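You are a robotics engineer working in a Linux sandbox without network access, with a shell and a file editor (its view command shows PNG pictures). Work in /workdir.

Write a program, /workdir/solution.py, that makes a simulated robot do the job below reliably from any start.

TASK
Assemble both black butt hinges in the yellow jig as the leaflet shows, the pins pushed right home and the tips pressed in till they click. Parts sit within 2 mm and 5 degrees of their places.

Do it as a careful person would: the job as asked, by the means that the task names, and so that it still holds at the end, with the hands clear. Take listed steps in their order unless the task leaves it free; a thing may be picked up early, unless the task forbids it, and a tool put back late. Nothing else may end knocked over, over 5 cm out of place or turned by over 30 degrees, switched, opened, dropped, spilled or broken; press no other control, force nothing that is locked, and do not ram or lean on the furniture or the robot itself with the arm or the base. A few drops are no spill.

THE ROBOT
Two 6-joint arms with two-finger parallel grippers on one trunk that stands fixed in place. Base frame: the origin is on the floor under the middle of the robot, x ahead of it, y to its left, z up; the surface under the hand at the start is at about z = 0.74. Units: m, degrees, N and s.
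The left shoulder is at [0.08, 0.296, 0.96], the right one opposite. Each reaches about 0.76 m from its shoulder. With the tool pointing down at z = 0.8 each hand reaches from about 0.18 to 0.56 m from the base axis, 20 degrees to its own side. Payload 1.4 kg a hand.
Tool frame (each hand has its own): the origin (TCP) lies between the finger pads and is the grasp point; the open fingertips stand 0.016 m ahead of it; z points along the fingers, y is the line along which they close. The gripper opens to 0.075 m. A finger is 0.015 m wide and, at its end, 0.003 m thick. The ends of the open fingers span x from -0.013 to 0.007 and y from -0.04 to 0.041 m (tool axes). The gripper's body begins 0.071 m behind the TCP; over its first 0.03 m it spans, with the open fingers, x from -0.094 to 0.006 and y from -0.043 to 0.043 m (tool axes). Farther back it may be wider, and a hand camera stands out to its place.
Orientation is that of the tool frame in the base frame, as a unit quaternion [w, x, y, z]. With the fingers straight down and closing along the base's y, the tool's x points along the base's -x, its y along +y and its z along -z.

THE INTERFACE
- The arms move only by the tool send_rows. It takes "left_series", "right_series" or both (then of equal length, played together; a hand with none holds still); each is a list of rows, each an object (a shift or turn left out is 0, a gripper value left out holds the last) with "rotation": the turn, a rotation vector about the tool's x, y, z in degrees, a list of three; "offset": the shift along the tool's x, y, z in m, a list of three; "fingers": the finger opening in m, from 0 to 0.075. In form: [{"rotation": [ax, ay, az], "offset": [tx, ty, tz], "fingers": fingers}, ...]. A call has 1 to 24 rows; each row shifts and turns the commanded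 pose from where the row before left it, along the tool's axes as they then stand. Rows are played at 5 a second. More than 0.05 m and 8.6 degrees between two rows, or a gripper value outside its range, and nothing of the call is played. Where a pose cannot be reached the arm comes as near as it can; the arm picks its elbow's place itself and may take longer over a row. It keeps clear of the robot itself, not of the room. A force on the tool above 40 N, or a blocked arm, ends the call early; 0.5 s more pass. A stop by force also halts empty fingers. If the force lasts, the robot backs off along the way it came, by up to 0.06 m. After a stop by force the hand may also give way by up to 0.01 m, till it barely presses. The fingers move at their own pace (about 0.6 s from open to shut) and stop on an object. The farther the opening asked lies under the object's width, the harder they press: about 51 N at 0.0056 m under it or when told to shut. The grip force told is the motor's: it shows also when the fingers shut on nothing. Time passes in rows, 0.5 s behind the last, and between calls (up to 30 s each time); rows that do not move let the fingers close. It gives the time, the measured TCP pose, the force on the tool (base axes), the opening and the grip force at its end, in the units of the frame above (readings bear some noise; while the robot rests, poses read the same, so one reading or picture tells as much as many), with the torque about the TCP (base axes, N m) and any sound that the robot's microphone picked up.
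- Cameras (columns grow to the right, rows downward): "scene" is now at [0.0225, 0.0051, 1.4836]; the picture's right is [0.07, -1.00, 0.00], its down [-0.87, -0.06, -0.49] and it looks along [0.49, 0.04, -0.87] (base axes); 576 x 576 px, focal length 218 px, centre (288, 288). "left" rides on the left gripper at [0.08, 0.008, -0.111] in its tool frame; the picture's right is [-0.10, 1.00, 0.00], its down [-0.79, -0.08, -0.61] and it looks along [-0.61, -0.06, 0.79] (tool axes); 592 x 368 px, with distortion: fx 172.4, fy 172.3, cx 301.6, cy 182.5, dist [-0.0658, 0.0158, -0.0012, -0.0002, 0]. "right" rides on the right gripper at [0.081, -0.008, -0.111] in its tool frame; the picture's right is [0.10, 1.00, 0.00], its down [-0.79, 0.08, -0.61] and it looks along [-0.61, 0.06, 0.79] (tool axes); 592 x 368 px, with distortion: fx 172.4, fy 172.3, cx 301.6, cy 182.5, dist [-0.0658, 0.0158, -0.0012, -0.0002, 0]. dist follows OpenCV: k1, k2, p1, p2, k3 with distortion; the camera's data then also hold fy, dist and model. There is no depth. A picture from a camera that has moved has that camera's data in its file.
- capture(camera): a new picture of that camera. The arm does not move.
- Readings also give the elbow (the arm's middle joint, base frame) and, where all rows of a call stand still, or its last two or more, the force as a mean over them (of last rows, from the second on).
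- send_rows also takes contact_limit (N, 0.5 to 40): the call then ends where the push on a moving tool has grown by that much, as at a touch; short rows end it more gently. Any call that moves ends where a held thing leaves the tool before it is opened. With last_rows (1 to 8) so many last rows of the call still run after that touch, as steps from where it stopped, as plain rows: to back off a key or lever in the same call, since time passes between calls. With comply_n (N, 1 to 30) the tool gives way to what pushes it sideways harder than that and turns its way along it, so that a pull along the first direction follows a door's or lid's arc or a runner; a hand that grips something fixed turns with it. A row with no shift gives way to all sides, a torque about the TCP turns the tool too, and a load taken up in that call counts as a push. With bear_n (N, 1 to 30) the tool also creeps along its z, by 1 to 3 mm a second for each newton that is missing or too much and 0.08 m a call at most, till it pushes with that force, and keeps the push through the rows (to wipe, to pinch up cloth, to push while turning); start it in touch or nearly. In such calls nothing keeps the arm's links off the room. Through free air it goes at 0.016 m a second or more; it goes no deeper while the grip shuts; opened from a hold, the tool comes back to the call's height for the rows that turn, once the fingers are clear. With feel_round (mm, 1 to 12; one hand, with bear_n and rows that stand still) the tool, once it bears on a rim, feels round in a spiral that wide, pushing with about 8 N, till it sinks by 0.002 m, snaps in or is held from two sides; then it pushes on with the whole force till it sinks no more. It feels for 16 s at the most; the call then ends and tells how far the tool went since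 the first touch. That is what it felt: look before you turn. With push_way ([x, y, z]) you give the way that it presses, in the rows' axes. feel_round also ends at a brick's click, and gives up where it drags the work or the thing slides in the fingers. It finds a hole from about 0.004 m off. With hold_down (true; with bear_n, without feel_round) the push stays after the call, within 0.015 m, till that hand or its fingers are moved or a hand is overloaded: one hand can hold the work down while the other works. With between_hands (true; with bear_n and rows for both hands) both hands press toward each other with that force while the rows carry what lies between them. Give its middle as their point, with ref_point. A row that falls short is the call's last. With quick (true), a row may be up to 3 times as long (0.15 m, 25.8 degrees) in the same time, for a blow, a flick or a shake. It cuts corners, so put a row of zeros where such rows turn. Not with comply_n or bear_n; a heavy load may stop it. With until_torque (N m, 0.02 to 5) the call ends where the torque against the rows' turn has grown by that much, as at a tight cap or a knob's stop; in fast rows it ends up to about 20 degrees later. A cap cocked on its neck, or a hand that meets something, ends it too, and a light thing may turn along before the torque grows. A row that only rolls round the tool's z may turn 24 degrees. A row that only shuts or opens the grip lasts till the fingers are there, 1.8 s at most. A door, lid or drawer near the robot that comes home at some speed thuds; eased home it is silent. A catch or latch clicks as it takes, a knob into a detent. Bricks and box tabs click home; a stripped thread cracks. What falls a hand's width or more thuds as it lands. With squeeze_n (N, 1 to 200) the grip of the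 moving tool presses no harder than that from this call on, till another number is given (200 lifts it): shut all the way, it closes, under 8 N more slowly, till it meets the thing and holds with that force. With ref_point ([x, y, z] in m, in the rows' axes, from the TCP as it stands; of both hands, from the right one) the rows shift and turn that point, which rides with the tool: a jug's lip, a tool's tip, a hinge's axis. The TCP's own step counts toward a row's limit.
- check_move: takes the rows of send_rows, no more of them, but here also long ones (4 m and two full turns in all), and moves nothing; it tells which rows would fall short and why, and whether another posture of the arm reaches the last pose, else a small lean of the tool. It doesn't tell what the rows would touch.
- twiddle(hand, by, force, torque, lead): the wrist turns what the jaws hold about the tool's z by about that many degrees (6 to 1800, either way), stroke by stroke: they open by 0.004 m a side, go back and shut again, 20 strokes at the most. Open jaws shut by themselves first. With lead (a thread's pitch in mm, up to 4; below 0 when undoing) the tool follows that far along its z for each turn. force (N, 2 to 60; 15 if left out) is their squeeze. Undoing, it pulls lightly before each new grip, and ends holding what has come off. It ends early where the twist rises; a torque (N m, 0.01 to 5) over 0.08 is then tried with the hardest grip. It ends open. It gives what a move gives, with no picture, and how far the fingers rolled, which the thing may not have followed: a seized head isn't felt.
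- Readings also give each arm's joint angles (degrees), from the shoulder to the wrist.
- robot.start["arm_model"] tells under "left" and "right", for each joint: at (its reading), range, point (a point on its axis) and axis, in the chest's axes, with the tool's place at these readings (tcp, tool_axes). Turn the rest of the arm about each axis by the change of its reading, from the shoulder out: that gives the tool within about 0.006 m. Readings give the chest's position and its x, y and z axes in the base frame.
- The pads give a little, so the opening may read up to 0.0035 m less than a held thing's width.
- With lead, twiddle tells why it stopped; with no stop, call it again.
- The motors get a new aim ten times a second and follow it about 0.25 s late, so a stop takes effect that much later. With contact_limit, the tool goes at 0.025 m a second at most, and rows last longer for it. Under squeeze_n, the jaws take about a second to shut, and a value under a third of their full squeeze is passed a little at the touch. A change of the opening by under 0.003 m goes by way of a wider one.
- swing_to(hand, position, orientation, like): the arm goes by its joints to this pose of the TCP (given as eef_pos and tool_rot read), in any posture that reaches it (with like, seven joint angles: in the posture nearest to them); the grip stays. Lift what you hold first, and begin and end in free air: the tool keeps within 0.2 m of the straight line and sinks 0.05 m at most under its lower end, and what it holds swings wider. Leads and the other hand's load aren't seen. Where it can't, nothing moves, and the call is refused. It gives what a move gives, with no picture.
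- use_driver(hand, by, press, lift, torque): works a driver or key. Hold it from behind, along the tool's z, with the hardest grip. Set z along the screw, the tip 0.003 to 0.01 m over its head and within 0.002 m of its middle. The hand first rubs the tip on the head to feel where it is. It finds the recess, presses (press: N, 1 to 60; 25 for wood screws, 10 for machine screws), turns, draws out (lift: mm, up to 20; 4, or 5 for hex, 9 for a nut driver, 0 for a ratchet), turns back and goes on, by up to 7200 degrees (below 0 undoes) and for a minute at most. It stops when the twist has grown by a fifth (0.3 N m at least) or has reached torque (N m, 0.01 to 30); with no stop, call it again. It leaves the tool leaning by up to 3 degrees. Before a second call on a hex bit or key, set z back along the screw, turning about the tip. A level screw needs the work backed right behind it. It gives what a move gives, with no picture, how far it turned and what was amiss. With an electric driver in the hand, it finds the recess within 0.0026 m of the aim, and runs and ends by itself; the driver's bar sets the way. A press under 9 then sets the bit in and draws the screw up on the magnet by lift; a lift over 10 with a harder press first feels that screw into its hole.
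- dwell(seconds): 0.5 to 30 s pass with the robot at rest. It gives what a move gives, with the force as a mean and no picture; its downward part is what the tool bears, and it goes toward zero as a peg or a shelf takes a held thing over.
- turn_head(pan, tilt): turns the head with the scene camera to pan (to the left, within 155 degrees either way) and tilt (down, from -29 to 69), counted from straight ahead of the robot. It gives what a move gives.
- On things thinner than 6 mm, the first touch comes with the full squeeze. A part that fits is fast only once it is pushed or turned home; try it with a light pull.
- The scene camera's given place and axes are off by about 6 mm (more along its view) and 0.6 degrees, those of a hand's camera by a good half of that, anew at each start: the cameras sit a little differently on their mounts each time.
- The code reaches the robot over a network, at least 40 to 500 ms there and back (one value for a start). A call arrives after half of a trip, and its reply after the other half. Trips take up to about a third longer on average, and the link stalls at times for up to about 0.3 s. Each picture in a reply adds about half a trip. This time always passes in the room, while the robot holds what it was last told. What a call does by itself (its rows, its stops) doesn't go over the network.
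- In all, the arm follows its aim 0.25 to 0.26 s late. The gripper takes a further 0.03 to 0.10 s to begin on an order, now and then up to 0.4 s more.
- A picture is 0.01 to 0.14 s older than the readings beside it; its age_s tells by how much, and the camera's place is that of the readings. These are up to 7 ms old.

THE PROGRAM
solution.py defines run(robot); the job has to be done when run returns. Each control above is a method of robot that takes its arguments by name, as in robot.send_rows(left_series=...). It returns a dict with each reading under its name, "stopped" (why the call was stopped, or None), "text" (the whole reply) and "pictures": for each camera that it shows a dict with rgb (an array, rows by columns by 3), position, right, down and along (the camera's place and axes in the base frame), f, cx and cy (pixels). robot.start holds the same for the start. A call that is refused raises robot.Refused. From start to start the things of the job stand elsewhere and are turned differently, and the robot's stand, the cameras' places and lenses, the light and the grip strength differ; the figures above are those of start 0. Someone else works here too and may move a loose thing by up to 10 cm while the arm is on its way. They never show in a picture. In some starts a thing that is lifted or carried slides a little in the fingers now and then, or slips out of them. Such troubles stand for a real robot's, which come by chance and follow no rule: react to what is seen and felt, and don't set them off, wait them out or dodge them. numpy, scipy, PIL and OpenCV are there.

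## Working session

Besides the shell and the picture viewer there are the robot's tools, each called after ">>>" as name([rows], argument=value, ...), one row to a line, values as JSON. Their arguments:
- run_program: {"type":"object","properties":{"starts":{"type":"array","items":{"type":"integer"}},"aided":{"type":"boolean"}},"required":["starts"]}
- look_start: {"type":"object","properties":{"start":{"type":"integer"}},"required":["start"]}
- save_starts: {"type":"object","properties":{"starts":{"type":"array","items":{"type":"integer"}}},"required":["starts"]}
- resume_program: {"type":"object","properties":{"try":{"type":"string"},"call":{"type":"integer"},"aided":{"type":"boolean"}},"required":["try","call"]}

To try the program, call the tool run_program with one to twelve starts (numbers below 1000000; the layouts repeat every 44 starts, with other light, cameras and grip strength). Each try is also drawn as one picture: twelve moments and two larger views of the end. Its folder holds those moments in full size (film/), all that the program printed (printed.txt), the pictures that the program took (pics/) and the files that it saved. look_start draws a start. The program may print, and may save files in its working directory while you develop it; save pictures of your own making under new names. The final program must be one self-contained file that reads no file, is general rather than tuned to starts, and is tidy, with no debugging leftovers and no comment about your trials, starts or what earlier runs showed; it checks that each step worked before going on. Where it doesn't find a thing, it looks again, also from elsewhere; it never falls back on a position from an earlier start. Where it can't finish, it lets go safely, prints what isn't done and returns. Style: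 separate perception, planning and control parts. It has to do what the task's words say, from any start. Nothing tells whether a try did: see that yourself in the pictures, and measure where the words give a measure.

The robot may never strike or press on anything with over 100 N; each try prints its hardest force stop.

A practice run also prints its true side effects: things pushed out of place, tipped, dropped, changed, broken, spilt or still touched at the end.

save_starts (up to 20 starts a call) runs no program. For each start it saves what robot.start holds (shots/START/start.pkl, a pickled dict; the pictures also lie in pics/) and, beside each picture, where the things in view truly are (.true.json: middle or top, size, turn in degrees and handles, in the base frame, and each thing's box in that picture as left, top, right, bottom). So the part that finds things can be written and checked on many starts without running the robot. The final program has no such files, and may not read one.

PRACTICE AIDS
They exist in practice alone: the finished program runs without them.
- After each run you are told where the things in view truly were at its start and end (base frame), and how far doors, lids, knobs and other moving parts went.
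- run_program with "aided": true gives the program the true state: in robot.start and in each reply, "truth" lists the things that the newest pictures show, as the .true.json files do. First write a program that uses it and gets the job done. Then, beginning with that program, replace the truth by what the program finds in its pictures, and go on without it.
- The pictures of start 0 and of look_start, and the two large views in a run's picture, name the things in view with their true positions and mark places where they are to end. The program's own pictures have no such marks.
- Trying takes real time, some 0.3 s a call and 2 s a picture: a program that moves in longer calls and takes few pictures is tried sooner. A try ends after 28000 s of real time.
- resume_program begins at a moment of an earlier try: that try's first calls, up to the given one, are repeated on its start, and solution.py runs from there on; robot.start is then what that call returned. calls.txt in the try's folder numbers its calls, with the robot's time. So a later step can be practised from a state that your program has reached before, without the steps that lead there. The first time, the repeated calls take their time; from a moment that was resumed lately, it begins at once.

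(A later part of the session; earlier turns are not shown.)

```bash
cd /workdir; cat src/g_job.py
```

```text
# ======================================================================================
# The job: what lies where
# ======================================================================================

ORDER = (LEAF3, LEAF2, PIN, TIP)
ATTEMPTS = 7
CLEAR_Z = TABLE_Z + 52 * MM         # nothing on the table but the leaflet stands this high
PUSHES = {PIN: 9, TIP: 15}          # N that bring a head home


class Hinge:
    """A nest of the jig, the parts that were put in, and the names of those found to sit well."""

    def __init__(self, label, place):
        self.label, self.place, self.parts, self.checked = label, place, {}, set()

    def seat(self, name):
        """Where a part belongs; all go by the three-knuckle leaf as it lies."""
        if name == LEAF3:
            return self.place
        along = {LEAF2: 0, PIN: -HINGE_HALF_LENGTH, TIP: HINGE_HALF_LENGTH}[name]
        return self.parts[LEAF3].pose @ pose(along * Y)

    def bodies(self):
        return [*self.parts.values(), *([body_of(SHADE, self.place)] if LEAF2 in self.parts else [])]


class Bench:
    """What is known of the table, kept up to date from the pictures."""

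    def __init__(self, fixtures):
        self.fixtures, self.loose = fixtures, []
        self.lost = {}              # for a kind of part, where one of them went astray
        self.taken_from = None      # where the last part was picked up
        self.hinges = [Hinge(label, fixtures[JIG].pose @ pose(nest)) for label, nest in zip(("far", "near"), NESTS)]
        self.leaflet = Body("leaflet", LEAFLET_SPACE, fixtures[JIG].pose)

    def scene(self):
        return [*self.fixtures.values(), *self.loose, *(body for hinge in self.hinges for body in hinge.bodies())]

    def obstacles(self, part):
        return [self.leaflet, *(body for body in self.scene() if body is not part)]

    def slots(self, name):
        return [self.fixtures[HOLDERS[name]].pose @ pose(np.array(slot) * MM) for slot in SLOTS[name]]

    def in_slot(self, part):
        return any(np.abs(part.corners() - part.at(slot).corners()).max() < 6 * MM for slot in self.slots(part.name))

    def free_slot(self, part, near):
        """A slot with no other part in it; of two, the one near a point."""
        def crowding(slot):
            centre = part.at(slot).centre()
            room = min([np.linalg.norm(centre - other.centre()) for other in self.loose if other is not part] + [0.04])
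            return 0.1 * np.linalg.norm(centre - near) - room

        return min(self.slots(part.name), key=crowding)

    def give_up(self, hinge, name):
        """A part is not in its place after all, and has to be looked for."""
        self.lost[name] = hinge.parts.pop(name).centre()
        hinge.checked.discard(name)

    def look(self, arm, spot, unknowns=(), firm=False):
        """Takes a picture, and finds in it the tool's true pose, the held part's and those of the unknowns.

        The fixture nearest to the spot tells where the camera is. With firm, the hold is taken as known.
        """
        picture, tool = arm.capture(), arm.tool
        root = np.linalg.cholesky(arm.error.predict(arm.angles, arm.travel)[1] + spread(0.7, 0.4) ** 2)
        anchor = min(self.fixtures.values(), key=lambda body: body.distances(spot[None])[0])
        held = [arm.held] if arm.held else []
        scene = [body for body in self.scene() if np.linalg.norm(body.pose[:3, 3] - tool[:3, 3]) < 0.42] + held
        hand, views = Body("hand", hand_shape(arm.gap, 1.0), tool), []
        for doubt in (1, 2, 3.5):
            moving = [copy.copy(unknown) for unknown in unknowns]
            for part in held:
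                part.pose = tool @ arm.hold
                moving.append(Unknown(part, np.zeros((6, 6)), held=True) if firm else in_hand(part, tool, doubt))
            view = View(picture, Unknown(hand.at(tool), doubt * root), arm.mount, scene, moving).fit([anchor])
            anchored = view.support(anchor) if view.size(anchor) > 20 else 1
            holding = view.support(arm.held) if held and not firm else 1
            if anchored > 0.4:
                views.append((2 * anchored + holding - 0.05 * doubt, view))
            if anchored > 0.55 and holding > 0.65:
                break
        if not views:
            raise Trouble(f"the {anchor.name} is not where the {arm.name} camera should see it")
        view = max(views, key=lambda pair: pair[0])[1]
        view.update()
        tool = view.carrier.body.pose
        arm.error.learn(arm.angles, arm.travel, twist_between(arm.reading, tool), view.covariance)
        if held and view.support(arm.held) > 0.4:
            arm.hold = inverse(tool) @ arm.held.pose
        return view

    def survey(self, arm, name, spot):
        """Looks down on a spot, renews the list of the loose parts around it, and gives those of that kind.

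        Where a part is out of its slot, a second picture from the side settles at which height it lies.
        """
        names = LEAVES if name in LEAVES else (name,)
        spot = np.array([min(spot[0], self.fixtures[JIG].pose[0, 3] + 30 * MM), spot[1], TABLE_Z + 22 * MM])
        above = overhead(arm.kinematics, spot, 0.22)
        travel(arm, above, fingers=OPEN)
        self.loose = [part for part in self.loose
                      if part.name not in names or np.abs(part.centre() - spot).max() > 0.22]
        expected = [body_of(kind, slot) for kind in names for slot in self.slots(kind)
                    if np.abs(slot[:3, 3] - spot).max() < 0.22]
        paint = SHAPES[name][0].paint
        search = PartSearch(self.look(arm, spot), paint)
        candidates = [(merit, part) for merit, part in search.candidates(names, spot, expected)
                      if self.leaflet.distances(part.centre()[None])[0] > -20 * MM]
        found = search.best(candidates)
        if strays := [part for part in found if not self.in_slot(part)]:
            aside = 70 * MM * unit(strays[0].pose[:3, 0] * [1, 1, 0])
            places = [shifted(above, sign * aside) for sign in (-1, 1)]
            travel(arm, easiest(arm.kinematics, [(0, place) for place in places if has_room(place, [self.leaflet])]))
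            second = PartSearch(self.look(arm, spot), paint)
            found = search.best([(merit + 1.5 * second.merit(part, 0.6, 1), part) for merit, part in candidates])
        self.loose += found
        return [part for part in found if part.name == name]


def raised(arm, tool):
    """The pose lifted, where needed, till the fingers and what they hold clear all on the table."""
    points = apply(tool, np.concatenate([solid.corners for solid in hand_shape(arm.gap)[:4]]))
    if arm.held:
        points = np.r_[points, arm.held.at(tool @ arm.hold).corners()]
    return shifted(tool, max(CLEAR_Z - points[:, 2].min(), 0) * Z)


def travel(arm, goal, **options):
    """Goes up, then across to over the goal."""
    above = raised(arm, arm.tool)
    if above[2, 3] > arm.tool[2, 3] + 4 * MM:
        arm.reach(above, within=5, step=12 * MM)
    arm.reach(raised(arm, goal), within=4, **options)


def backed(tool, distance):
    return tool @ pose(-distance * Z)


# ======================================================================================
# The job: finding, taking and putting down
# ======================================================================================

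def sightings(bench, arm, name):
    """Yields loose parts of a kind, looking from one spot after another; one that went astray comes first."""
    holder, jig = (bench.fixtures[kind].pose[:3, 3] for kind in (HOLDERS[name], JIG))
    around = np.array([(0, 0, 0), (-0.03, 0.09, 0), (-0.03, -0.09, 0), (-0.12, 0, 0), (0.08, 0, 0)])
    left = sum(name not in hinge.parts for hinge in bench.hinges)
    spots = [(spot, False) for spot in (*(holder + around), (holder + jig) / 2, jig)]
    if name in bench.lost:
        spots = [(spot, True) for spot in bench.lost[name] + around] + spots
    for spot, strays_only in spots:
        try:
            parts = bench.survey(arm, name, spot)
        except Trouble as trouble:
            print(f"{name}: {trouble}")
            continue
        if strays_only and len(parts) < left:
            parts = [part for part in parts if not bench.in_slot(part)]
        yield from sorted(parts, key=lambda part: (bench.in_slot(part), np.linalg.norm(part.centre() - jig)))


def fetch(bench, arm, name, seat):
    """Takes a part for a seat, and gives the grip and the pose in which the part is to arrive.

    A part that cannot be gripped as the seat needs is first laid in a slot of its holder.
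    """
    for _ in range(3):
        for part in sightings(bench, arm, name):
            obstacles, slot = bench.obstacles(part), bench.free_slot(part, part.centre())
            if plan := plan_transfer(arm.kinematics, [arm.side], part, seat, obstacles):
                take(bench, arm, part, plan[0])
                return plan
            if plan := plan_transfer(arm.kinematics, [arm.side, -arm.side], part, slot, obstacles):
                take(bench, arm, part, plan[0])
                put_down(bench, arm, plan[1])
                break
            print(f"{name}: no grip reaches the one at {part.centre().round(3)}")
        else:
            break
    raise Trouble(f"no {name} can be taken")


def take(bench, arm, part, grip):
    """Grips a loose part and lifts it."""
    spot = bench.lost[part.name] = bench.taken_from = part.centre()
    travel(arm, backed(part.pose @ grip, 22 * MM), fingers=STRADDLE)
    for distance, slack, within in ((22, 3.0, 2.0), (4, 1.0, 1.3), (0, 1.0, (1.5, 1.2, 0.6))):
        if bench.look(arm, spot, [lying(part, slack, slack)]).support(part) < 0.3:
            raise Trouble(f"the {part.name} is not where it was")
        arm.reach(backed(part.pose @ grip, distance * MM), within, tries=6, step=8 * MM)
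    arm.fingers(0.0)
    if not 8 * MM < arm.gap < 15 * MM:
        raise Trouble(f"the fingers did not close on the {part.name}")
    hold = inverse(arm.tool) @ part.pose
    hold[1, 3] = 0
    hold[:3, :3] = rot(np.cross(hold[:3, 1], unit(hold[:3, 1] * [1, 0, 1]))) @ hold[:3, :3]
    bench.loose.remove(part)
    del bench.lost[part.name]
    arm.held, arm.hold = part, hold
    arm.reach(raised(arm, arm.tool), within=5, step=10 * MM)
    bench.look(arm, spot)


def let_go(arm):
    """Opens the fingers and draws them back along their own length."""
    arm.held = None
    arm.fingers(STRADDLE)
    arm.reach(backed(arm.tool, 22 * MM), within=4, step=8 * MM)


def put_down(bench, arm, place):
    """Lays the held part in a slot of its holder."""
    for height in (30 * MM, 10 * MM):
        travel(arm, shifted(place, height * Z) @ inverse(arm.hold))
        bench.look(arm, place[:3, 3])
        arm.reach(shifted(place, 10 * MM * Z) @ inverse(arm.hold), step=8 * MM)
    arm.feed(place @ inverse(arm.hold), -Z, 0.5 * MM, 12 * MM, 0.4)
    arm.held.pose = place
    bench.loose.append(arm.held)
    let_go(arm)


def free_hand(bench, arm):
    """After a trouble: puts back what the hand still holds, or notes where it was lost."""
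    try:
        if arm.held and arm.gap > 1.5 * MM:
            put_down(bench, arm, bench.free_slot(arm.held, bench.taken_from))
    except Trouble as trouble:
        print(f"putting back: {trouble}")
    try:
        if arm.held:
            bench.lost[arm.held.name] = arm.held.at(arm.tool @ arm.hold).centre()
            if arm.gap > 1.5 * MM:
                arm.feed(shifted(arm.tool, (TABLE_Z - arm.tool[2, 3]) * Z), -Z, 20 * MM, 15 * MM, 0.2)
        let_go(arm)
    except Trouble as trouble:
        print(f"letting go: {trouble}")
    arm.held = None


# ======================================================================================
# The job: putting the parts in
# ======================================================================================

LEAF_OFFSETS = [(0, 0, 0), (0, 1.2, 0), (0, -1.2, 0), (-1.2, 0, 0), (1.2, 0, 0)]
BORE_OFFSETS = [(0, 0, 0), (0, 0, 0), (0, 0, -1.5), (0, 0, 1.5), (1.3, 0, 0), (-1.3, 0, 0)]


def sight(bench, arm, spot, firm=False):
    """Finds how the held part now lies in the fingers, and the fingers before the jig."""
    view, part = bench.look(arm, spot, firm=firm), arm.held
    if view.support(part) < 0.35 and part.name in LEAVES:
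        raise Trouble(f"the {part.name} has shifted in the fingers")
    if part.name == PIN:
        tool = view.carrier.body.pose
        arm.hold = inverse(tool) @ with_point_seen(view.picture, part, tool[:3, 1])


def approaches(bench, arm, arrival, way, clear, offsets, point=(0, 0, 0)):
    """Lines the held part up, clear short of its arrival, once for each offset; yields the tool's goal."""
    def tool_for(aim, short):
        return shifted(aim, -short * way) @ inverse(arm.hold)

    spot = arrival[:3, 3]
    firm = arm.held.name == TIP     # low over the yellow jig, a tip's own outline is too faint to go by
    for offset in offsets:
        aim = shifted(arrival, np.array(offset) * MM)
        travel(arm, tool_for(aim, clear + 8 * MM))
        sight(bench, arm, spot)
        arm.reach(tool_for(aim, clear + 5 * MM), within=1.5, step=6 * MM)
        sight(bench, arm, spot, firm)
        arm.reach(tool_for(aim, clear + 1 * MM), within=1 + np.abs(way), step=4 * MM)
        for _ in range(3):
            sight(bench, arm, spot, firm)
            before = arm.command
            arm.settle(tool_for(aim, clear), within=0.7 + 1.5 * np.abs(way), tries=8, point=apply(arm.hold, point))
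            if np.linalg.norm(twist_between(before, arm.command)[:3]) < 1.5 * MM:
                break
        yield tool_for(aim, 0)
        arm.reach(tool_for(aim, clear + 5 * MM), within=3, step=6 * MM)
    raise Trouble(f"the {arm.held.name} does not go into its place")


def lay_leaf(bench, arm, hinge, grip, arrival):
    leaf = arm.held
    off_the_wall = hinge.place[:3, 0] * (-0.6 if leaf.name == LEAF3 else -0.3) * MM
    for goal in approaches(bench, arm, shifted(arrival, off_the_wall), -Z, 15 * MM, LEAF_OFFSETS):
        arm.feed(goal, -Z, 0.5 * MM, 9 * MM, 0.4)
        if arm.short(goal, -Z) > 2 * MM and arm.sway(goal, -Z, hinge.place[:3, 1]):
            arm.feed(goal, -Z, 0.5 * MM, 9 * MM, 0.2)
        if arm.short(goal, -Z) < 2 * MM:
            break
    leaf.pose, hinge.parts[leaf.name] = hinge.seat(leaf.name), leaf
    let_go(arm)


def insert_pin(bench, arm, hinge, grip, arrival):
    """Leads the pin halfway in, takes a new grip farther out on its head, and pushes it home."""
    pin, way = arm.held, arrival[:3, 1]
    for goal in approaches(bench, arm, arrival, way, PIN_LENGTH + 2 * MM, BORE_OFFSETS, PIN_LENGTH * Y):
        if arm.feed(goal, way, PIN_LENGTH - 9 * MM, 13 * MM, 0.5):
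            break
    try:
        slide_in(arm, goal, way, 52 * MM)
        pin.pose = shifted(arrival, -arm.short(goal, way) * way)
        goal = shifted(arrival @ grip, -3.5 * MM * way - 0.4 * MM * Z)
        grip_anew(bench, arm, hinge, inverse(arrival) @ goal)
        slide_in(arm, goal, way, 4 * MM)
        arm.press(goal, way, arm.hold[:3, 3], PUSHES[PIN])
    except Trouble:
        if arm.gap > 1.5 * MM and arm.held:
            hinge.checked -= set(LEAVES)
            arm.reach(shifted(goal, -(PIN_LENGTH + 10 * MM) * way), within=5, step=6 * MM)
        if arm.held and (arm.gap > 1.5 * MM or arm.short(goal, way) > PIN_LENGTH - 20 * MM):
            raise
    pin.pose, hinge.parts[PIN] = shifted(arrival, -max(arm.short(goal, way), 0) * way), pin
    let_go(arm)


def grip_anew(bench, arm, hinge, grip):
    """Lets the half-inserted pin settle in its bore, so that the fingers do not lever the hinge."""
    pin, arm.held = arm.held, None
    hinge.parts[PIN] = pin
    arm.fingers(STRADDLE)
    arm.reach(pin.pose @ grip, within=2, step=5 * MM)
    bench.look(arm, pin.pose[:3, 3], [Unknown(pin, spread(np.array([0.2, 2, 0.2]), 0.05))])
    arm.reach(pin.pose @ grip, within=(0.8, 1.5, 0.8), tries=8, step=5 * MM)
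    arm.fingers(0.0)
    if arm.gap < 8 * MM:
        raise Trouble("the fingers did not close on the pin")
    arm.held, arm.hold = hinge.parts.pop(PIN), inverse(grip)


def slide_in(arm, goal, way, till):
    """Feeds the pin through the knuckles, easing it a little each time that it binds."""
    for nudge in ((0, 0, 0), (0, 0, -3), (3, 0, 3), (-6, 0, 0), (3, 0, 3), (0, 0, -3)):
        if any(nudge):
            arm.play([shifted(arm.command, np.array(nudge) * MM - 20 * MM * way)], step=5 * MM)
        if arm.feed(goal, way, till, 20 * MM, 0.4) or arm.short(goal, way) < till + 4 * MM:
            return
    raise Trouble("the pin jams in the knuckles")


def insert_tip(bench, arm, hinge, grip, arrival):
    """Presses the tip in till it clicks, or till it holds against a light pull."""
    tip, way, clicks = arm.held, -arrival[:3, 1], arm.clicks
    for goal in approaches(bench, arm, arrival, way, STEM_LENGTH + 3 * MM, BORE_OFFSETS[:4], -STEM_LENGTH * Y):
        arm.feed(goal, way, 2 * MM, 9 * MM, 0.5)
        arm.press(goal, way, arm.hold[:3, 3], PUSHES[TIP])
        if arm.clicks > clicks or not arm.feed(shifted(goal, -8 * MM * way), -way, 0, 21 * MM, 0.3):
            break
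    tip.pose, hinge.parts[TIP] = arrival, tip
    let_go(arm)


def push_home(bench, arm, hinge, name):
    """Sees whether a pin or tip is home, and while it is not, pushes it with the edges of the nearly shut fingers."""
    part, limit = hinge.parts[name], {PIN: 0.7 * MM, TIP: 0.2 * MM}[name]
    for push in range(4):
        if part.name == TIP or standing_out(hinge, name) < 10 * MM:
            if measure_head(bench, arm, hinge, name) < limit + push * 0.3 * MM:
                return
        if push == 3:
            raise Trouble(f"the {name} stays short of home")
        seat, out = hinge.seat(name), standing_out(hinge, name)
        way = -arm.side * seat[:3, 1]
        goal, touch = plan_push(arm.kinematics, arm.side, seat)
        travel(arm, shifted(goal, -(out + 9 * MM) * way), fingers=3 * MM)
        bench.look(arm, seat[:3, 3])
        arm.reach(shifted(goal, -(out + 8 * MM) * way), within=(1, 2, 1.5), step=8 * MM)
        arm.feed(goal, way, -3 * MM, 9 * MM + out / 4, 0.6)
        met = arm.press(goal, way, touch, PUSHES[name], rock=3 * MM if push or name == TIP else 0)
        arm.reach(shifted(goal, -(out + 7 * MM) * way), within=4, step=8 * MM)
        part.pose = seat
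        if not met:
            bench.give_up(hinge, name)
            raise Trouble(f"the {name} is no longer in the hinge")


def standing_out(hinge, name):
    """How far a pin or tip is thought to stand out from its seat."""
    return np.linalg.norm(hinge.parts[name].pose[:3, 3] - hinge.seat(name)[:3, 3])


# ======================================================================================
# The job: the checks
# ======================================================================================

def check_leaves(bench, arm, hinge):
    """Looks whether the leaves lie flat in the nest, from a second place if they do not seem to."""
    doubtful = [hinge.parts[name] for name in LEAVES if name in hinge.parts]
    for distance, shift in ((0.16, 0), (0.14, 25 * MM)):
        travel(arm, close_view(arm.kinematics, arm.side, hinge.place @ pose(shift * Y), distance), fingers=OPEN)
        view = bench.look(arm, hinge.place[:3, 3],
                          [Unknown(leaf, spread(np.array([2, 1.5, 1.2]), np.array([1.5, 3, 1.5]))) for leaf in doubtful])
        for leaf in list(doubtful):
            off = np.abs(leaf.corners() - leaf.at(hinge.place).corners()).max(axis=0)
            aside = np.clip(leaf.pose[:3, 3] - hinge.place[:3, 3], -1.2 * MM, 1.2 * MM) * [1, 0.6, 0]
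            if view.support(leaf) > 0.45 and np.all(off < np.array([2.6, 2.4, 3.0]) * MM):
                doubtful.remove(leaf)
                hinge.checked.add(leaf.name)
            leaf.pose = shifted(hinge.place, aside)
        if not doubtful:
            return
    for leaf in doubtful:
        bench.give_up(hinge, leaf.name)
    raise Trouble(f"the {doubtful[0].name} does not lie flat in its nest")


def measure_head(bench, arm, hinge, name):
    """How far the head of a pin or tip stands out from the end of its nest."""
    outward = arm.side * hinge.place[:3, 1]
    end = shifted(hinge.seat(name), -((hinge.parts[LEAF3].pose - hinge.place)[:3, 3] @ outward) * outward)
    travel(arm, close_view(arm.kinematics, arm.side, shifted(end, 30 * MM * outward), 0.125), fingers=OPEN)
    gap = head_gap(bench.look(arm, end[:3, 3]).picture, end[:3, 3], outward)
    if gap < -3 * MM:
        raise Trouble("the hinge has moved in its nest")
    hinge.parts[name].pose = shifted(hinge.seat(name), max(gap, 0) * outward)
    return gap


# ======================================================================================
# The job: the order of the steps
# ======================================================================================

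class Hands:
    """The left hand serves the leaves and tips, the right the pins; only one is at the jig at a time."""

    def __init__(self, bench, left, right):
        self.bench, self.left, self.right, self.busy = bench, left, right, None

    def for_part(self, name):
        arm = self.right if name == PIN else self.left
        if self.busy is not arm:
            self.stand_by()
        self.busy = arm
        return arm

    def stand_by(self):
        if self.busy:
            rack = self.bench.fixtures[PIN_RACK if self.busy is self.right else TIP_RACK]
            travel(self.busy, overhead(self.busy.kinematics, rack.pose[:3, 3] + 22 * MM * Z, 0.24), fingers=OPEN)
        self.busy = None


def do_step(bench, arm, hinge, name):
    if name not in hinge.parts:
        grip, arrival = fetch(bench, arm, name, hinge.seat(name))
        {PIN: insert_pin, TIP: insert_tip}.get(name, lay_leaf)(bench, arm, hinge, grip, arrival)
    if name in LEAVES:
        check_leaves(bench, arm, hinge)
    else:
        push_home(bench, arm, hinge, name)
        hinge.checked.add(name)


def assemble(bench, hands, hinge):
    """Does the hinge's open steps in the leaflet's order, each till its check passes."""
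    failures = dict.fromkeys(ORDER, 0)
    while name := next((name for name in ORDER if name not in hinge.checked), None):
        if failures[name] == ATTEMPTS:
            return
        try:
            do_step(bench, hands.for_part(name), hinge, name)
        except Trouble as trouble:
            print(f"{hinge.label} hinge, {name}: {trouble}")
            failures[name] += 1
            free_hand(bench, hands.busy)


def inspect(bench, hands):
    """Looks again at every head, and reopens the step of one that no longer sits home."""
    for name, hinge in itertools.product((TIP, PIN), bench.hinges):
        try:
            if name in hinge.checked and measure_head(bench, hands.for_part(name), hinge, name) > 2 * MM:
                raise Trouble("it is no longer home")
        except Trouble as trouble:
            print(f"{hinge.label} hinge, {name}: {trouble}")
            hinge.checked.discard(name)


def get_ready(robot, arm):
    """Moves an arm out of the head's view, and calibrates its camera."""
    shots = [(Picture(robot.start["pictures"][arm.name]), arm.gap)]
    for place in ((0.27, 0.4, 0.97), (0.33, 0.44, 0.92), (0.24, 0.42, 1.0)):
        try:
            arm.swing(pose(np.multiply(place, (1, arm.side, 1)), DOWN))
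            shots.append((arm.capture(), arm.gap))
            arm.mount = calibrate(inverse(arm.reading) @ shots[-1][0].pose, shots)
            return
        except Trouble as trouble:
            print(trouble)
    raise Trouble(f"the {arm.name} arm could not be made ready")


def find_bench(robot):
    for turn in (None, (0, 55), (-15, 62), (15, 62), (0, 67)):
        if turn:
            robot.turn_head(pan=turn[0], tilt=turn[1])
        try:
            return Bench(find_fixtures(Picture(robot.capture(camera="scene")["pictures"]["scene"])))
        except Trouble as trouble:
            print(trouble)
    raise Trouble("the jig and the holders were not found")


def finish(bench, hands):
    for hinge in bench.hinges:
        assemble(bench, hands, hinge)
    if all(len(hinge.checked) == len(ORDER) for hinge in bench.hinges):
        inspect(bench, hands)
        for hinge in bench.hinges:
            assemble(bench, hands, hinge)
    undone = [f"{name} of the {hinge.label} hinge" for hinge in bench.hinges for name in ORDER if name not in hinge.checked]
    print("Not done: " + ", ".join(undone) if undone else "Both hinges are assembled.")
    hands.stand_by()


def run(robot):
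    try:
        arms = [Arm(robot, name) for name in ("left", "right")]
        for arm in arms:
            get_ready(robot, arm)
        bench = find_bench(robot)
        finish(bench, Hands(bench, *arms))
    except (Trouble, robot.Refused) as trouble:
        print(f"Stopped: {trouble}")
```

```bash
cd /workdir; cat src/c_vision.py src/d_fit.py
```

```text
# ======================================================================================
# Perception: pictures, and the edges of the known shapes in them
# ======================================================================================

# Lightness and warmth of each paint, against the table's.
PAINT_LOOK = np.array([(0, 0), (0.03, 0.66), (-0.07, 0.73), (-0.02, 0.48), (0.04, 0.02), (-0.15, -0.03), (0, 0.33),
                       (0.06, 0.6), (0, 0)])


class Picture:
    """A picture with its lens; pose is the camera's place, first as read and then as fitted."""

    def __init__(self, shot):
        self.focal = np.array([shot["f"], shot.get("fy", shot["f"])], float)
        self.centre = np.array([shot["cx"], shot["cy"]], float) - 0.5
        self.dist = np.array(shot.get("dist", np.zeros(5)), float)
        axes = Rotation.from_matrix(np.column_stack([shot["right"], shot["down"], shot["along"]])).as_matrix()
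        self.pose = pose(shot["position"], axes)
        self.rgb = balance(np.asarray(shot["rgb"], np.float32))
        self.size = np.array(self.rgb.shape[1::-1])
        self.look = appearance(cv2.GaussianBlur(self.rgb, (0, 0), 0.6))

    def project(self, points):
        local = (points - self.pose[:3, 3]) @ self.pose[:3, :3]
        flat = np.clip(local[..., :2] / np.maximum(local[..., 2:], 1e-3), -3, 3)
        x, y = flat[..., 0], flat[..., 1]
        k1, k2, p1, p2, k3 = self.dist
        r2 = x * x + y * y
        radial = 1 + r2 * (k1 + r2 * (k2 + r2 * k3))
        bent = np.stack([x * radial + 2 * p1 * x * y + p2 * (r2 + 2 * x * x),
                         y * radial + 2 * p2 * x * y + p1 * (r2 + 2 * y * y)], -1)
        return bent * self.focal + self.centre

    def rays(self, pixels):
        flat = (np.asarray(pixels, float).reshape(-1, 1, 2) - self.centre) / self.focal
        if len(flat):
            flat = cv2.undistortPointsIter(flat, np.eye(3), self.dist, None, None, (cv2.TERM_CRITERIA_COUNT, 12, 0))
        return unit(np.c_[flat[:, 0], np.ones(len(flat))]) @ self.pose[:3, :3].T

    def on_level(self, pixels, height):
        rays, eye = self.rays(pixels), self.pose[:3, 3]
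        return eye + rays * ((height - eye[2]) / np.minimum(rays[:, 2], -1e-3))[:, None]

    def shows(self, pixels, margin=3):
        return np.all((pixels > margin) & (pixels < self.size - 1 - margin), axis=-1)


def balance(rgb):
    """Takes out the colour cast; most of what the cameras see is grey."""
    pixels = rgb[::4, ::4].reshape(-1, 3)
    pixels = pixels[(pixels.min(axis=1) > 35) & (pixels.max(axis=1) < 235)]
    tints = pixels / pixels.mean(axis=1, keepdims=True)
    grey = tints[np.abs(tints - 1).max(axis=1, initial=0) < 0.2]
    return rgb / np.median(grey, axis=0) if len(grey) > 50 else rgb


def appearance(rgb):
    """Lightness and warmth (yellow against blue) of each pixel; warmth hardly changes in shadow."""
    warm = (0.65 * rgb[..., 0] + 0.35 * rgb[..., 1]) + 8
    return np.stack([0.25 * np.log(warm), 1 - (rgb[..., 2] + 8) / warm], -1).astype(np.float32)


def sample(image, pixels):
    pixels = pixels.astype(np.float32)
    return cv2.remap(image, pixels[..., 0], pixels[..., 1], cv2.INTER_CUBIC, borderMode=cv2.BORDER_REPLICATE)


def profiles(image, pixels, across, offsets):
    """The image along a short line across each edge point, smoothed a little along the edge."""
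    spots = pixels[:, None] + across[:, None] * offsets[:, None]
    along = (across[:, ::-1] * [1, -1])[:, None]
    return sum(sample(image, spots + k * along) for k in (-1, 0, 1)) / 3


def edge_offsets(rgb, pixels, across):
    """How far across from each point the colour is halfway between the edge's two sides."""
    offsets = np.arange(-2.5, 2.6, 0.25)
    colours = profiles(rgb, pixels, across, offsets)
    colours = colours - 0.6 * colours.mean(axis=2, keepdims=True)
    change = unit(colours[:, -4] - colours[:, 3])
    middles = offsets[1:] - 0.125
    slope = np.maximum(np.einsum("nkc,nc->nk", np.diff(colours, axis=1), change), 0)
    slope = slope ** 2 * np.exp(-0.5 * (middles / 2.0) ** 2) + 1e-9
    return slope @ middles / slope.sum(axis=1)


def edge_slopes(picture, points, across, pivot):
    """Pixels that edge points move across their edges, for a twist about a pivot."""
    pixels = picture.project(points)
    by_shift = np.stack([np.sum((picture.project(points + 1e-5 * axis) - pixels) * across, axis=1)
                         for axis in np.eye(3)], 1) / 1e-5
    return np.c_[by_shift, np.cross(points - pivot, by_shift)]


class Outline:
    """Points on those edges of a body where the picture should change from one paint to another."""

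    def __init__(self, picture, body, scene, spacing=3.0):
        eye = picture.pose[:3, 3]
        own_eye = apply(inverse(body.pose), eye)
        segments = []
        for solid in body.shape:
            front = (solid.heights(own_eye) > 0)[solid.faces]
            shown = front.any(axis=1) if solid.paint in (YELLOW, STEEL) else front[:, 0] != front[:, 1]
            segments.append(solid.corners[solid.ends[shown]])
        segments = np.concatenate(segments)
        ends = picture.project(apply(body.pose, segments))
        length = np.minimum(np.linalg.norm(ends[:, 1] - ends[:, 0], axis=1), 600)
        count = np.maximum(np.round(length / spacing), 1).astype(int)
        which = np.repeat(np.arange(len(count)), count)
        share = (np.arange(len(which)) - np.repeat(np.cumsum(count) - count, count) + 0.5) / count[which]
        run = segments[which, 1] - segments[which, 0]
        points = segments[which, 0] + share[:, None] * run
        placed = apply(body.pose, points)
        pixels = picture.project(placed)
        along = unit(picture.project(apply(body.pose, points + 1e-4 * unit(run))) - pixels)
        across = along[:, ::-1] * [1, -1]
        keep = np.flatnonzero(picture.shows(pixels) & ((placed - eye) @ picture.pose[:3, 2] > 0.02))

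        sides = pixels[keep, None] + across[keep, None] * np.array([-1.5, -0.3, 0.3, 1.5])[:, None]
        depth, paint = render(eye, picture.rays(sides), scene)
        depth, paint = depth.reshape(-1, 4), paint.reshape(-1, 4)
        step = PAINT_LOOK[paint[:, 2]] - PAINT_LOOK[paint[:, 1]]
        good = ((depth[:, 1:3].min(axis=1) > np.linalg.norm(placed[keep] - eye, axis=1) - 2.5 * MM)
                & (paint[:, 0] == paint[:, 1]) & (paint[:, 2] == paint[:, 3])
                & (np.linalg.norm(step, axis=1) > 0.05) & np.all(paint != HIDDEN, axis=1))
        keep = keep[good]
        self.body, self.points, self.across = body, points[keep], across[keep]
        self.step, self.paints = step[good], paint[good, 1:3]
        self.weight = np.minimum(length / count / spacing, 1)[which][keep]

    def pixels(self, picture):
        return picture.project(apply(self.body.pose, self.points))

    def response(self, picture, reach):
        """How well the picture steps in the expected way, at half pixels across each edge point."""
        offsets = np.arange(-reach - 1, reach + 1.1, 0.5)
        look = profiles(picture.look, self.pixels(picture), self.across, offsets)
        slope = np.einsum("nkc,nc->nk", look[:, 4:] - look[:, :-4], self.step)
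        return offsets[2:-2], slope / np.sum(self.step ** 2, axis=1, keepdims=True)

    def match(self, picture, reach):
        """Finds the edge next to each point; sets where it lies and how clear it is."""
        self.found = self.pixels(picture)
        self.clear = np.zeros(len(self.points))
        if not len(self.points):
            return
        offsets, response = self.response(picture, reach)
        middle = response[:, 1:-1]
        peaks = np.where((middle >= response[:, :-2]) & (middle > response[:, 2:]), middle, 0)
        best = np.argmax(np.minimum(peaks, 0.6) * np.exp(-0.5 * (offsets[1:-1] / reach) ** 2), axis=1)
        self.clear = np.clip((peaks[np.arange(len(best)), best] - 0.08) / 0.25, 0, 1)
        found = self.found + self.across * offsets[1:-1][best, None]
        self.found = found + self.across * edge_offsets(picture.rgb, found, self.across)[:, None]

    def misses(self, picture):
        return np.sum((self.found - self.pixels(picture)) * self.across, axis=1)

    def gradient(self, picture, pivot):
        return edge_slopes(picture, apply(self.body.pose, self.points), self.across, pivot)

    def support(self, picture):
        """The share of the outline that the picture confirms, for the direction in which it is least."""
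        good = self.clear * (np.abs(self.misses(picture)) < 1.0)
        weighted = self.across.T * self.weight
        return eigvalsh((weighted * good) @ self.across + 0.4 * np.eye(2), weighted @ self.across + np.eye(2))[0]


# ======================================================================================
# Perception: fitting the camera's pose and the parts' poses to a picture
# ======================================================================================

class Unknown:
    """A body whose pose a fit may change, by a twist about a pivot with a known spread."""

    def __init__(self, body, root, pivot=None, held=False):
        self.body, self.root, self.held = body, root, held
        self.mean = body.pose
        self.pivot = body.pose[:3, 3] if pivot is None else pivot
        self.steps = np.zeros(6)

    def motion(self):
        twist = self.root @ self.steps
        return shifted(turned_about(pose(), self.pivot, twist[3:]), twist[:3])


def lying(body, shift=1.5, turn=1.5):
    """A thing at rest that may have moved by about so many mm and degrees; a tilted one may also sink or rock."""
    if body.pose[2, 2] > np.cos(1 * DEG):
        return Unknown(body, spread(np.array([shift, shift, 0.05]), np.array([0.03, 0.03, turn])))
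    return Unknown(body, spread(np.array([shift, shift, 0.6 * shift]),
                                np.array([turn, turn if body.name in LEAVES else 0.01, turn]), body.pose[:3, :3]),
                   body.centre())


def in_hand(part, tool, doubt):
    """A held part may have slid and swivelled between the pads."""
    across, along = tool[:3, 1], part.pose[:3, 1]
    axes = np.column_stack([across, along, np.cross(across, along)])
    pivot = part.pose[:3, 3] + along * ((apply(tool, (0, 0, 12 * MM)) - part.pose[:3, 3]) @ along)
    turns = {PIN: (0.3, 0.01, 0.5), TIP: (1.0, 0.01, 0.5)}.get(part.name, (2.0 * doubt, 2.0 * doubt, 0.5))
    return Unknown(part, spread(np.array([0.3, 1.2 * doubt, 1.2 * doubt]), np.array(turns), axes), pivot, held=True)


class View:
    """One picture, with the hand (or head) that took it."""

    def __init__(self, picture, carrier, mount, scene, unknowns):
        self.picture, self.carrier, self.mount = picture, carrier, mount
        self.scene = scene + [carrier.body]
        self.unknowns, self.outlines = unknowns, {}
        self.covariance = carrier.root @ carrier.root.T
        self.update()

    def update(self):
        carried = self.carrier.motion()
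        self.carrier.body.pose = carried @ self.carrier.mean
        self.picture.pose = self.carrier.body.pose @ self.mount
        for unknown in self.unknowns:
            unknown.body.pose = (carried if unknown.held else pose()) @ unknown.motion() @ unknown.mean

    def slopes(self, outline, unknown):
        """Pixels that the outline moves across itself for each step of an unknown."""
        pivot = apply(unknown.body.pose @ inverse(unknown.mean), unknown.pivot)
        slopes = outline.gradient(self.picture, pivot) @ unknown.root
        return -slopes if unknown is self.carrier else slopes

    def search(self, unknown, bodies):
        """Tries many poses of an unknown, so that the fit begins at the right edges."""
        outlines = [Outline(self.picture, body, self.scene, 4.0) for body in bodies]
        outlines = [outline for outline in outlines if len(outline.points)]
        if not outlines:
            return
        slopes = np.concatenate([self.slopes(outline, unknown) for outline in outlines])
        blur = np.percentile(np.linalg.norm(slopes, axis=1), 80)
        if blur < 0.8:
            return
        reach = int(min(4 * blur + 2, 45))
        response = np.concatenate([np.clip(outline.response(self.picture, reach)[1], 0, 0.5) * outline.weight[:, None]
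                                   for outline in outlines]).astype(np.float32)
        random = np.random.default_rng(len(slopes))
        mean, scatter = np.zeros(6), 1.5 * np.eye(6)
        for width in np.geomspace(np.clip(0.6 * blur, 1.2, 6), 1.2, 5):
            smooth = np.pad(cv2.GaussianBlur(response, (0, 0), sigmaX=width, sigmaY=0.01), ((0, 0), (1, 1)))
            trials = random.multivariate_normal(mean, scatter, 1500)
            cells = np.clip((2 * (trials @ slopes.T + reach) + 1.5).astype(int), 0, smooth.shape[1] - 1)
            scores = (smooth[np.arange(len(slopes)), cells].sum(axis=1)
                      - 0.1 * np.sum((trials + unknown.steps) ** 2, axis=1))
            best = trials[np.argsort(-scores)[:50]]
            mean, scatter = best.mean(axis=0), 1.5 * np.cov(best.T)
        unknown.steps = unknown.steps + best[0]
        self.update()

    def refine(self, bodies, reaches):
        """Least squares on the edges of the bodies, for the camera and all unknowns together."""
        unknowns = [self.carrier] + self.unknowns
        for reach in reaches:
            self.outlines = {body: Outline(self.picture, body, self.scene) for body in bodies}
            for outline in self.outlines.values():
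                outline.match(self.picture, reach)
            for _ in range(3):
                normal = np.eye(6 * len(unknowns))
                pull = -np.concatenate([unknown.steps for unknown in unknowns])
                for body, outline in self.outlines.items():
                    own = [unknown for unknown in unknowns if unknown.body is body]
                    moving = own if own and own[0].held else own + [self.carrier]
                    rows = np.hstack([self.slopes(outline, unknown) if unknown in moving
                                      else np.zeros((len(outline.points), 6)) for unknown in unknowns])
                    misses = outline.misses(self.picture)
                    weights = outline.weight * outline.clear / ((0.3 * reach) ** 2 + misses ** 2)
                    normal += rows.T @ (rows * weights[:, None])
                    pull += rows.T @ (weights * misses)
                for unknown, step in zip(unknowns, np.linalg.solve(normal, pull).reshape(-1, 6)):
                    unknown.steps = unknown.steps + step
                self.update()
            self.covariance = self.carrier.root @ np.linalg.inv(normal)[:6, :6] @ self.carrier.root.T

    def fit(self, anchors=()):
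        """Finds the camera's true pose from bodies whose poses are known, and then the unknowns."""
        if anchors:
            self.search(self.carrier, anchors)
            self.refine(anchors, (4, 3, 2))
        for unknown in self.unknowns:
            self.search(unknown, [unknown.body])
        self.refine([*anchors, *(unknown.body for unknown in self.unknowns)], (3, 2, 2))
        return self

    def with_part(self, body, shift, turn):
        """The view, its camera taken as known, with one more body fitted into it."""
        steady = Unknown(self.carrier.body, np.zeros((6, 6)))
        return View(self.picture, steady, self.mount, self.scene[:-1] + [body], [lying(body, shift, turn)]).fit()

    def support(self, body):
        return self.outlines[body].support(self.picture)

    def size(self, body):
        """How much of the body's outline the picture should show."""
        return self.outlines[body].weight.sum()


def with_point_seen(picture, pin, across):
    """A held pin's pose, swivelled about its head till its point lies where the shank ends in the picture."""
    head, across = apply(pin.pose, -HEAD_LENGTH / 2 * Y), across * np.sign(across @ pin.pose[:3, 0])
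    poses = [turned_about(pin.pose, head, angle * across) for angle in np.arange(-8, 8.1, 0.25) * DEG]
    ends = np.array([apply(place, PIN_LENGTH * Y) + 1.2 * MM * Z for place in poses])
    if ends[0, 2] > ends[-1, 2]:
        poses, ends = poses[::-1], ends[::-1]
    look = sample(picture.look, picture.project(ends)[None])[0] * [2, 1]
    change = np.linalg.norm(look[4:] - look[:-4], axis=1)
    peaks = np.flatnonzero((change[:-1] > 0.12) & (change[:-1] >= change[1:]))
    return poses[peaks[0] + 2] if len(peaks) else pin.pose


def head_gap(picture, seat, outward):
    """How far from its seat a head begins: there the hinge's top turns from black to brass."""
    toward = unit(np.cross(np.cross(outward, picture.pose[:3, 3] - seat), outward))
    ring = np.array([rot(angle * outward) @ toward for angle in np.linspace(-40, 40, 11) * DEG]) * KNUCKLE_RADIUS
    along = np.arange(-30, 25, 0.25) * MM
    colours = sample(picture.rgb, picture.project(seat + along[:, None, None] * outward + ring)).mean(axis=1)
    warm = np.convolve(appearance(colours)[:, 1] > 0.3, np.ones(20), "valid")[10:] == 20
    if not warm.any():
        raise Trouble("the hinge's end is not to be seen")
    around = slice(np.argmax(warm), np.argmax(warm) + 21)
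    yellow = np.maximum.accumulate(colours[around] @ (0.5, 0.5, -1))
    return np.interp((yellow[0] + yellow[-1]) / 2, yellow, along[around])


def calibrate(mount, shots):
    """Where a camera truly sits on its hand, from the fingers' outline in (picture, gap) pairs."""
    shares = np.concatenate([k + (np.arange(count) + 0.5) / count for k, count in enumerate((16, 3, 2, 8, 12))])

    def outline(gap, ahead=0.0):
        one = np.stack([np.interp(shares + ahead, np.arange(6), column) for column in FINGER_OUTLINE.T], 1)
        return np.r_[one + gap / 2 * Y, (one + gap / 2 * Y) * [1, -1, 1]]

    shifts = np.array(list(itertools.product(np.arange(-12, 12.1, 1.2), repeat=3))) * MM
    scores = -0.05 * np.sum((shifts / (4 * MM)) ** 2, axis=1)
    for picture, gap in shots:
        picture.pose = mount
        light = np.log(picture.rgb + 10)
        edges = np.linalg.norm(np.dstack([cv2.Sobel(light, -1, *way) / 8 for way in ((1, 0), (0, 1))]), axis=2)
        edges = cv2.GaussianBlur(np.minimum(edges, 0.1), (0, 0), 0.8)
        scores = scores + sample(edges, picture.project(outline(gap) - shifts[:, None])).sum(axis=1)

    root = spread(3.5, 0.35)
    steps = np.linalg.solve(root, np.r_[shifts[np.argmax(scores)], 0, 0, 0])
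    confirmed = []
    for reach in (3, 2, 2, 1.5, 1.5):
        normal, pull, confirmed = np.eye(6), -steps, []
        for picture, gap in shots:
            picture.pose = twisted(mount, root @ steps)
            points = outline(gap)
            pixels = picture.project(points)
            across = unit(picture.project(outline(gap, 0.01)) - pixels)[:, ::-1] * [1, -1]
            offsets = np.arange(-reach - 0.75, reach + 0.8, 0.25)
            light = np.log(np.maximum(profiles(picture.rgb, pixels, across, offsets), 0) + 10)
            contrast, offsets = np.linalg.norm(light[:, 6:] - light[:, :-6], axis=2), offsets[3:-3]
            best = np.argmax(np.minimum(contrast, 0.3 + 0.05 * contrast) * np.exp(-0.5 * (offsets / reach) ** 2), axis=1)
            misses = offsets[best] + edge_offsets(picture.rgb, pixels + across * offsets[best, None], across)
            clear = np.clip((contrast[np.arange(len(best)), best] - 0.08) / 0.2, 0, 1)
            rows = -edge_slopes(picture, points, across, picture.pose[:3, 3]) @ root
            weights = clear / ((0.25 * reach) ** 2 + misses ** 2)
            normal += rows.T @ (rows * weights[:, None])
            pull = pull + rows.T @ (weights * misses)
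            confirmed.append(clear * (np.abs(misses) < 0.6))
        steps = steps + np.linalg.solve(normal, pull)
    if np.max(confirmed, axis=0).mean() < 0.6:
        raise Trouble("a hand camera does not show its fingers clearly")
    return twisted(mount, root @ steps)


# ======================================================================================
# Perception: searching a picture for a kind of thing
# ======================================================================================

def ramp(value, low, high):
    return np.clip((value - low) / (high - low), 0, 1)


def evidence(picture, paint):
    """For each pixel, how much it looks like the paint."""
    light, warmth = picture.look[..., 0], picture.look[..., 1]
    if paint == WOOD:
        return ramp(warmth, 0.1, 0.22) * ramp(warmth, 0.6, 0.5)
    if paint == BLACK:
        around = cv2.morphologyEx(cv2.medianBlur(light, 5), cv2.MORPH_CLOSE, np.ones((91, 91), np.uint8))
        return ramp(around - light, 0.03, 0.1) * ramp(warmth, 0.2, 0.08)
    return ramp(warmth, 0.42, 0.55)


def top_view(shape, turn, cell, size):
    image = np.zeros((size, size), np.uint8)
    for solid in shape:
        corners = (solid.corners @ rot(turn * Z).T)[:, :2] / cell + size // 2
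        cv2.fillConvexPoly(image, cv2.convexHull(np.round(16 * corners[:, ::-1]).astype(np.int32)), 255, cv2.LINE_AA, 4)
    return image.astype(np.float32) / 255


def likely_places(picture, field, shape, level, middle, span, turns, cell, count):
    """Poses at which the shape, seen from above, covers the most evidence and has the least around it."""
    steps = np.arange(-span, span, cell)
    grid = np.stack(np.broadcast_arrays(middle[0] + steps[:, None], middle[1] + steps, level), -1)
    pixels = picture.project(grid)
    flat = sample(field.astype(np.float32), pixels) * picture.shows(pixels, 0)
    extent = np.abs(np.concatenate([solid.corners for solid in shape])[:, :2]).max(axis=0)
    size = 2 * int(np.linalg.norm(extent) / cell) + 11
    scores = []
    for turn in turns:
        inside = top_view(shape, turn, cell, size)
        ring = cv2.dilate(inside, np.ones((7, 7), np.uint8)) - inside
        scores.append(cv2.filter2D(flat, -1, inside / inside.sum() - 0.7 * ring / ring.sum(),
                                   borderType=cv2.BORDER_CONSTANT))
    scores, best_turn = np.max(scores, axis=0), np.argmax(scores, axis=0)
    places = []
    for _ in range(count):
        at = np.unravel_index(np.argmax(scores), scores.shape)
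        if scores[at] < 0.2:
            break
        places.append(pose(grid[at], rot(turns[best_turn[at]] * Z)))
        scores[np.linalg.norm(grid - grid[at], axis=-1) < 12 * MM] = 0
    return places


def find_fixtures(picture):
    """The jig and the three holders, from a picture of the head camera."""
    fixtures = {}
    head = Unknown(Body("head", [], picture.pose), np.zeros((6, 6)))
    rows, columns = np.indices(picture.rgb.shape[:2])
    ground = picture.on_level(np.c_[columns.ravel(), rows.ravel()], TABLE_Z + 7 * MM)
    free = np.ones(rows.shape, bool)
    for name, paint in ((JIG, YELLOW), (TRAY, WOOD), (PIN_RACK, WOOD), (TIP_RACK, WOOD)):
        found = []
        for place in likely_places(picture, evidence(picture, paint) * free, SHAPES[name][:1], TABLE_Z + 10 * MM,
                                   (0.4, 0.0), 0.7, np.arange(-30, 31, 5) * DEG, 4 * MM, 3):
            body = body_of(name, shifted(place, -10 * MM * Z))
            view = View(picture, head, pose(), [*fixtures.values(), body], [lying(body, 6, 3)]).fit()
            found.append((view.support(body), body))
        support, body = max(found, key=lambda pair: pair[0], default=(0, None))
        if support < 0.4:
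            raise Trouble(f"the {name} is not to be seen")
        fixtures[name] = body
        free &= (body.distances(ground) > 25 * MM).reshape(free.shape)
    return fixtures


def resting_choices(picture, guess, scene):
    """The ways in which a part can rest so that the picture shows it where the guess lies."""
    seen, choices = picture.project(guess.centre()), []
    for level in TABLE_Z + np.array([22, 5, 13, 30, 38]) * MM:
        body = rested(guess.name, shifted(guess.pose, picture.on_level(seen, level)[0] - guess.centre()), scene)
        if abs(body.centre()[2] - level) < 6 * MM:
            body.pose = shifted(body.pose, picture.on_level(seen, body.centre()[2])[0] - body.centre())
            if all(np.abs(body.corners() - other.corners()).max() > 3 * MM for other in choices):
                choices.append(body)
    return choices


class PartSearch:
    """Looks for loose parts of one paint in a view whose camera is registered."""

    def __init__(self, view, paint):
        self.view, self.picture, self.scene = view, view.picture, view.scene[:-1]
        rows, columns = np.mgrid[1:self.picture.size[1]:3, 1:self.picture.size[0]:3]
        paints = cast(self.picture.pose[:3, 3], self.picture.rays(np.c_[columns.ravel(), rows.ravel()]), view.scene)[1]
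        alike = np.isin(paints, (HIDDEN, BLACK) if paint == BLACK else (HIDDEN, YELLOW, BRASS)).reshape(rows.shape)
        alike = cv2.resize(alike.astype(np.uint8), tuple(self.picture.size), interpolation=cv2.INTER_NEAREST)
        self.open = cv2.dilate(alike, np.ones((3, 3), np.uint8)) == 0
        self.field = evidence(self.picture, paint) * self.open

    def silhouette(self, body):
        mask = np.zeros(self.field.shape, np.uint8)
        for solid in body.shape:
            pixels = self.picture.project(apply(body.pose, solid.corners))
            cv2.fillConvexPoly(mask, cv2.convexHull(np.round(16 * pixels).astype(np.int32)), 1, cv2.LINE_8, 4)
        return mask > 0

    def merit(self, body, shift, turn):
        """Fits a part into the view; tells how much its edges and its area speak for it, or against it."""
        trial = self.view.with_part(body, shift, turn * (3 if body.name == TIP else 1))
        area = self.silhouette(body) & self.open
        return trial.size(body) * (trial.support(body) + self.field[area].sum() / max(area.sum(), 1) - 1)

    def candidates(self, names, middle, expected):
        """The (merit, part) pairs that may explain the picture; the expected parts are favoured."""
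        found = [(1.5 * self.merit(body, 2, 1.5), body) for body in expected]
        for name in names:
            for place in likely_places(self.picture, self.field, SHAPES[name], TABLE_Z + 20 * MM, middle, 0.22,
                                       np.arange(0, 360, 6) * DEG, 2 * MM, 6):
                for body in resting_choices(self.picture, body_of(name, place), self.scene):
                    found.append((self.merit(body, 3.5, 4), body))
                    body = rested(name, body.pose, self.scene)
                    found.append((self.merit(body, 1.5, 2), body))
        return [(merit, body) for merit, body in found if merit > 0]

    def best(self, candidates):
        """The best of the candidates, without those that would cover the same pixels."""
        parts, taken = [], np.zeros(self.field.shape, bool)
        for merit, body in sorted(candidates, key=lambda pair: -pair[0]):
            area = self.silhouette(body)
            if merit > (12 if body.name in LEAVES else 1) and taken[area].mean() < 0.25:
                parts.append(body)
                taken |= area
        return parts
```

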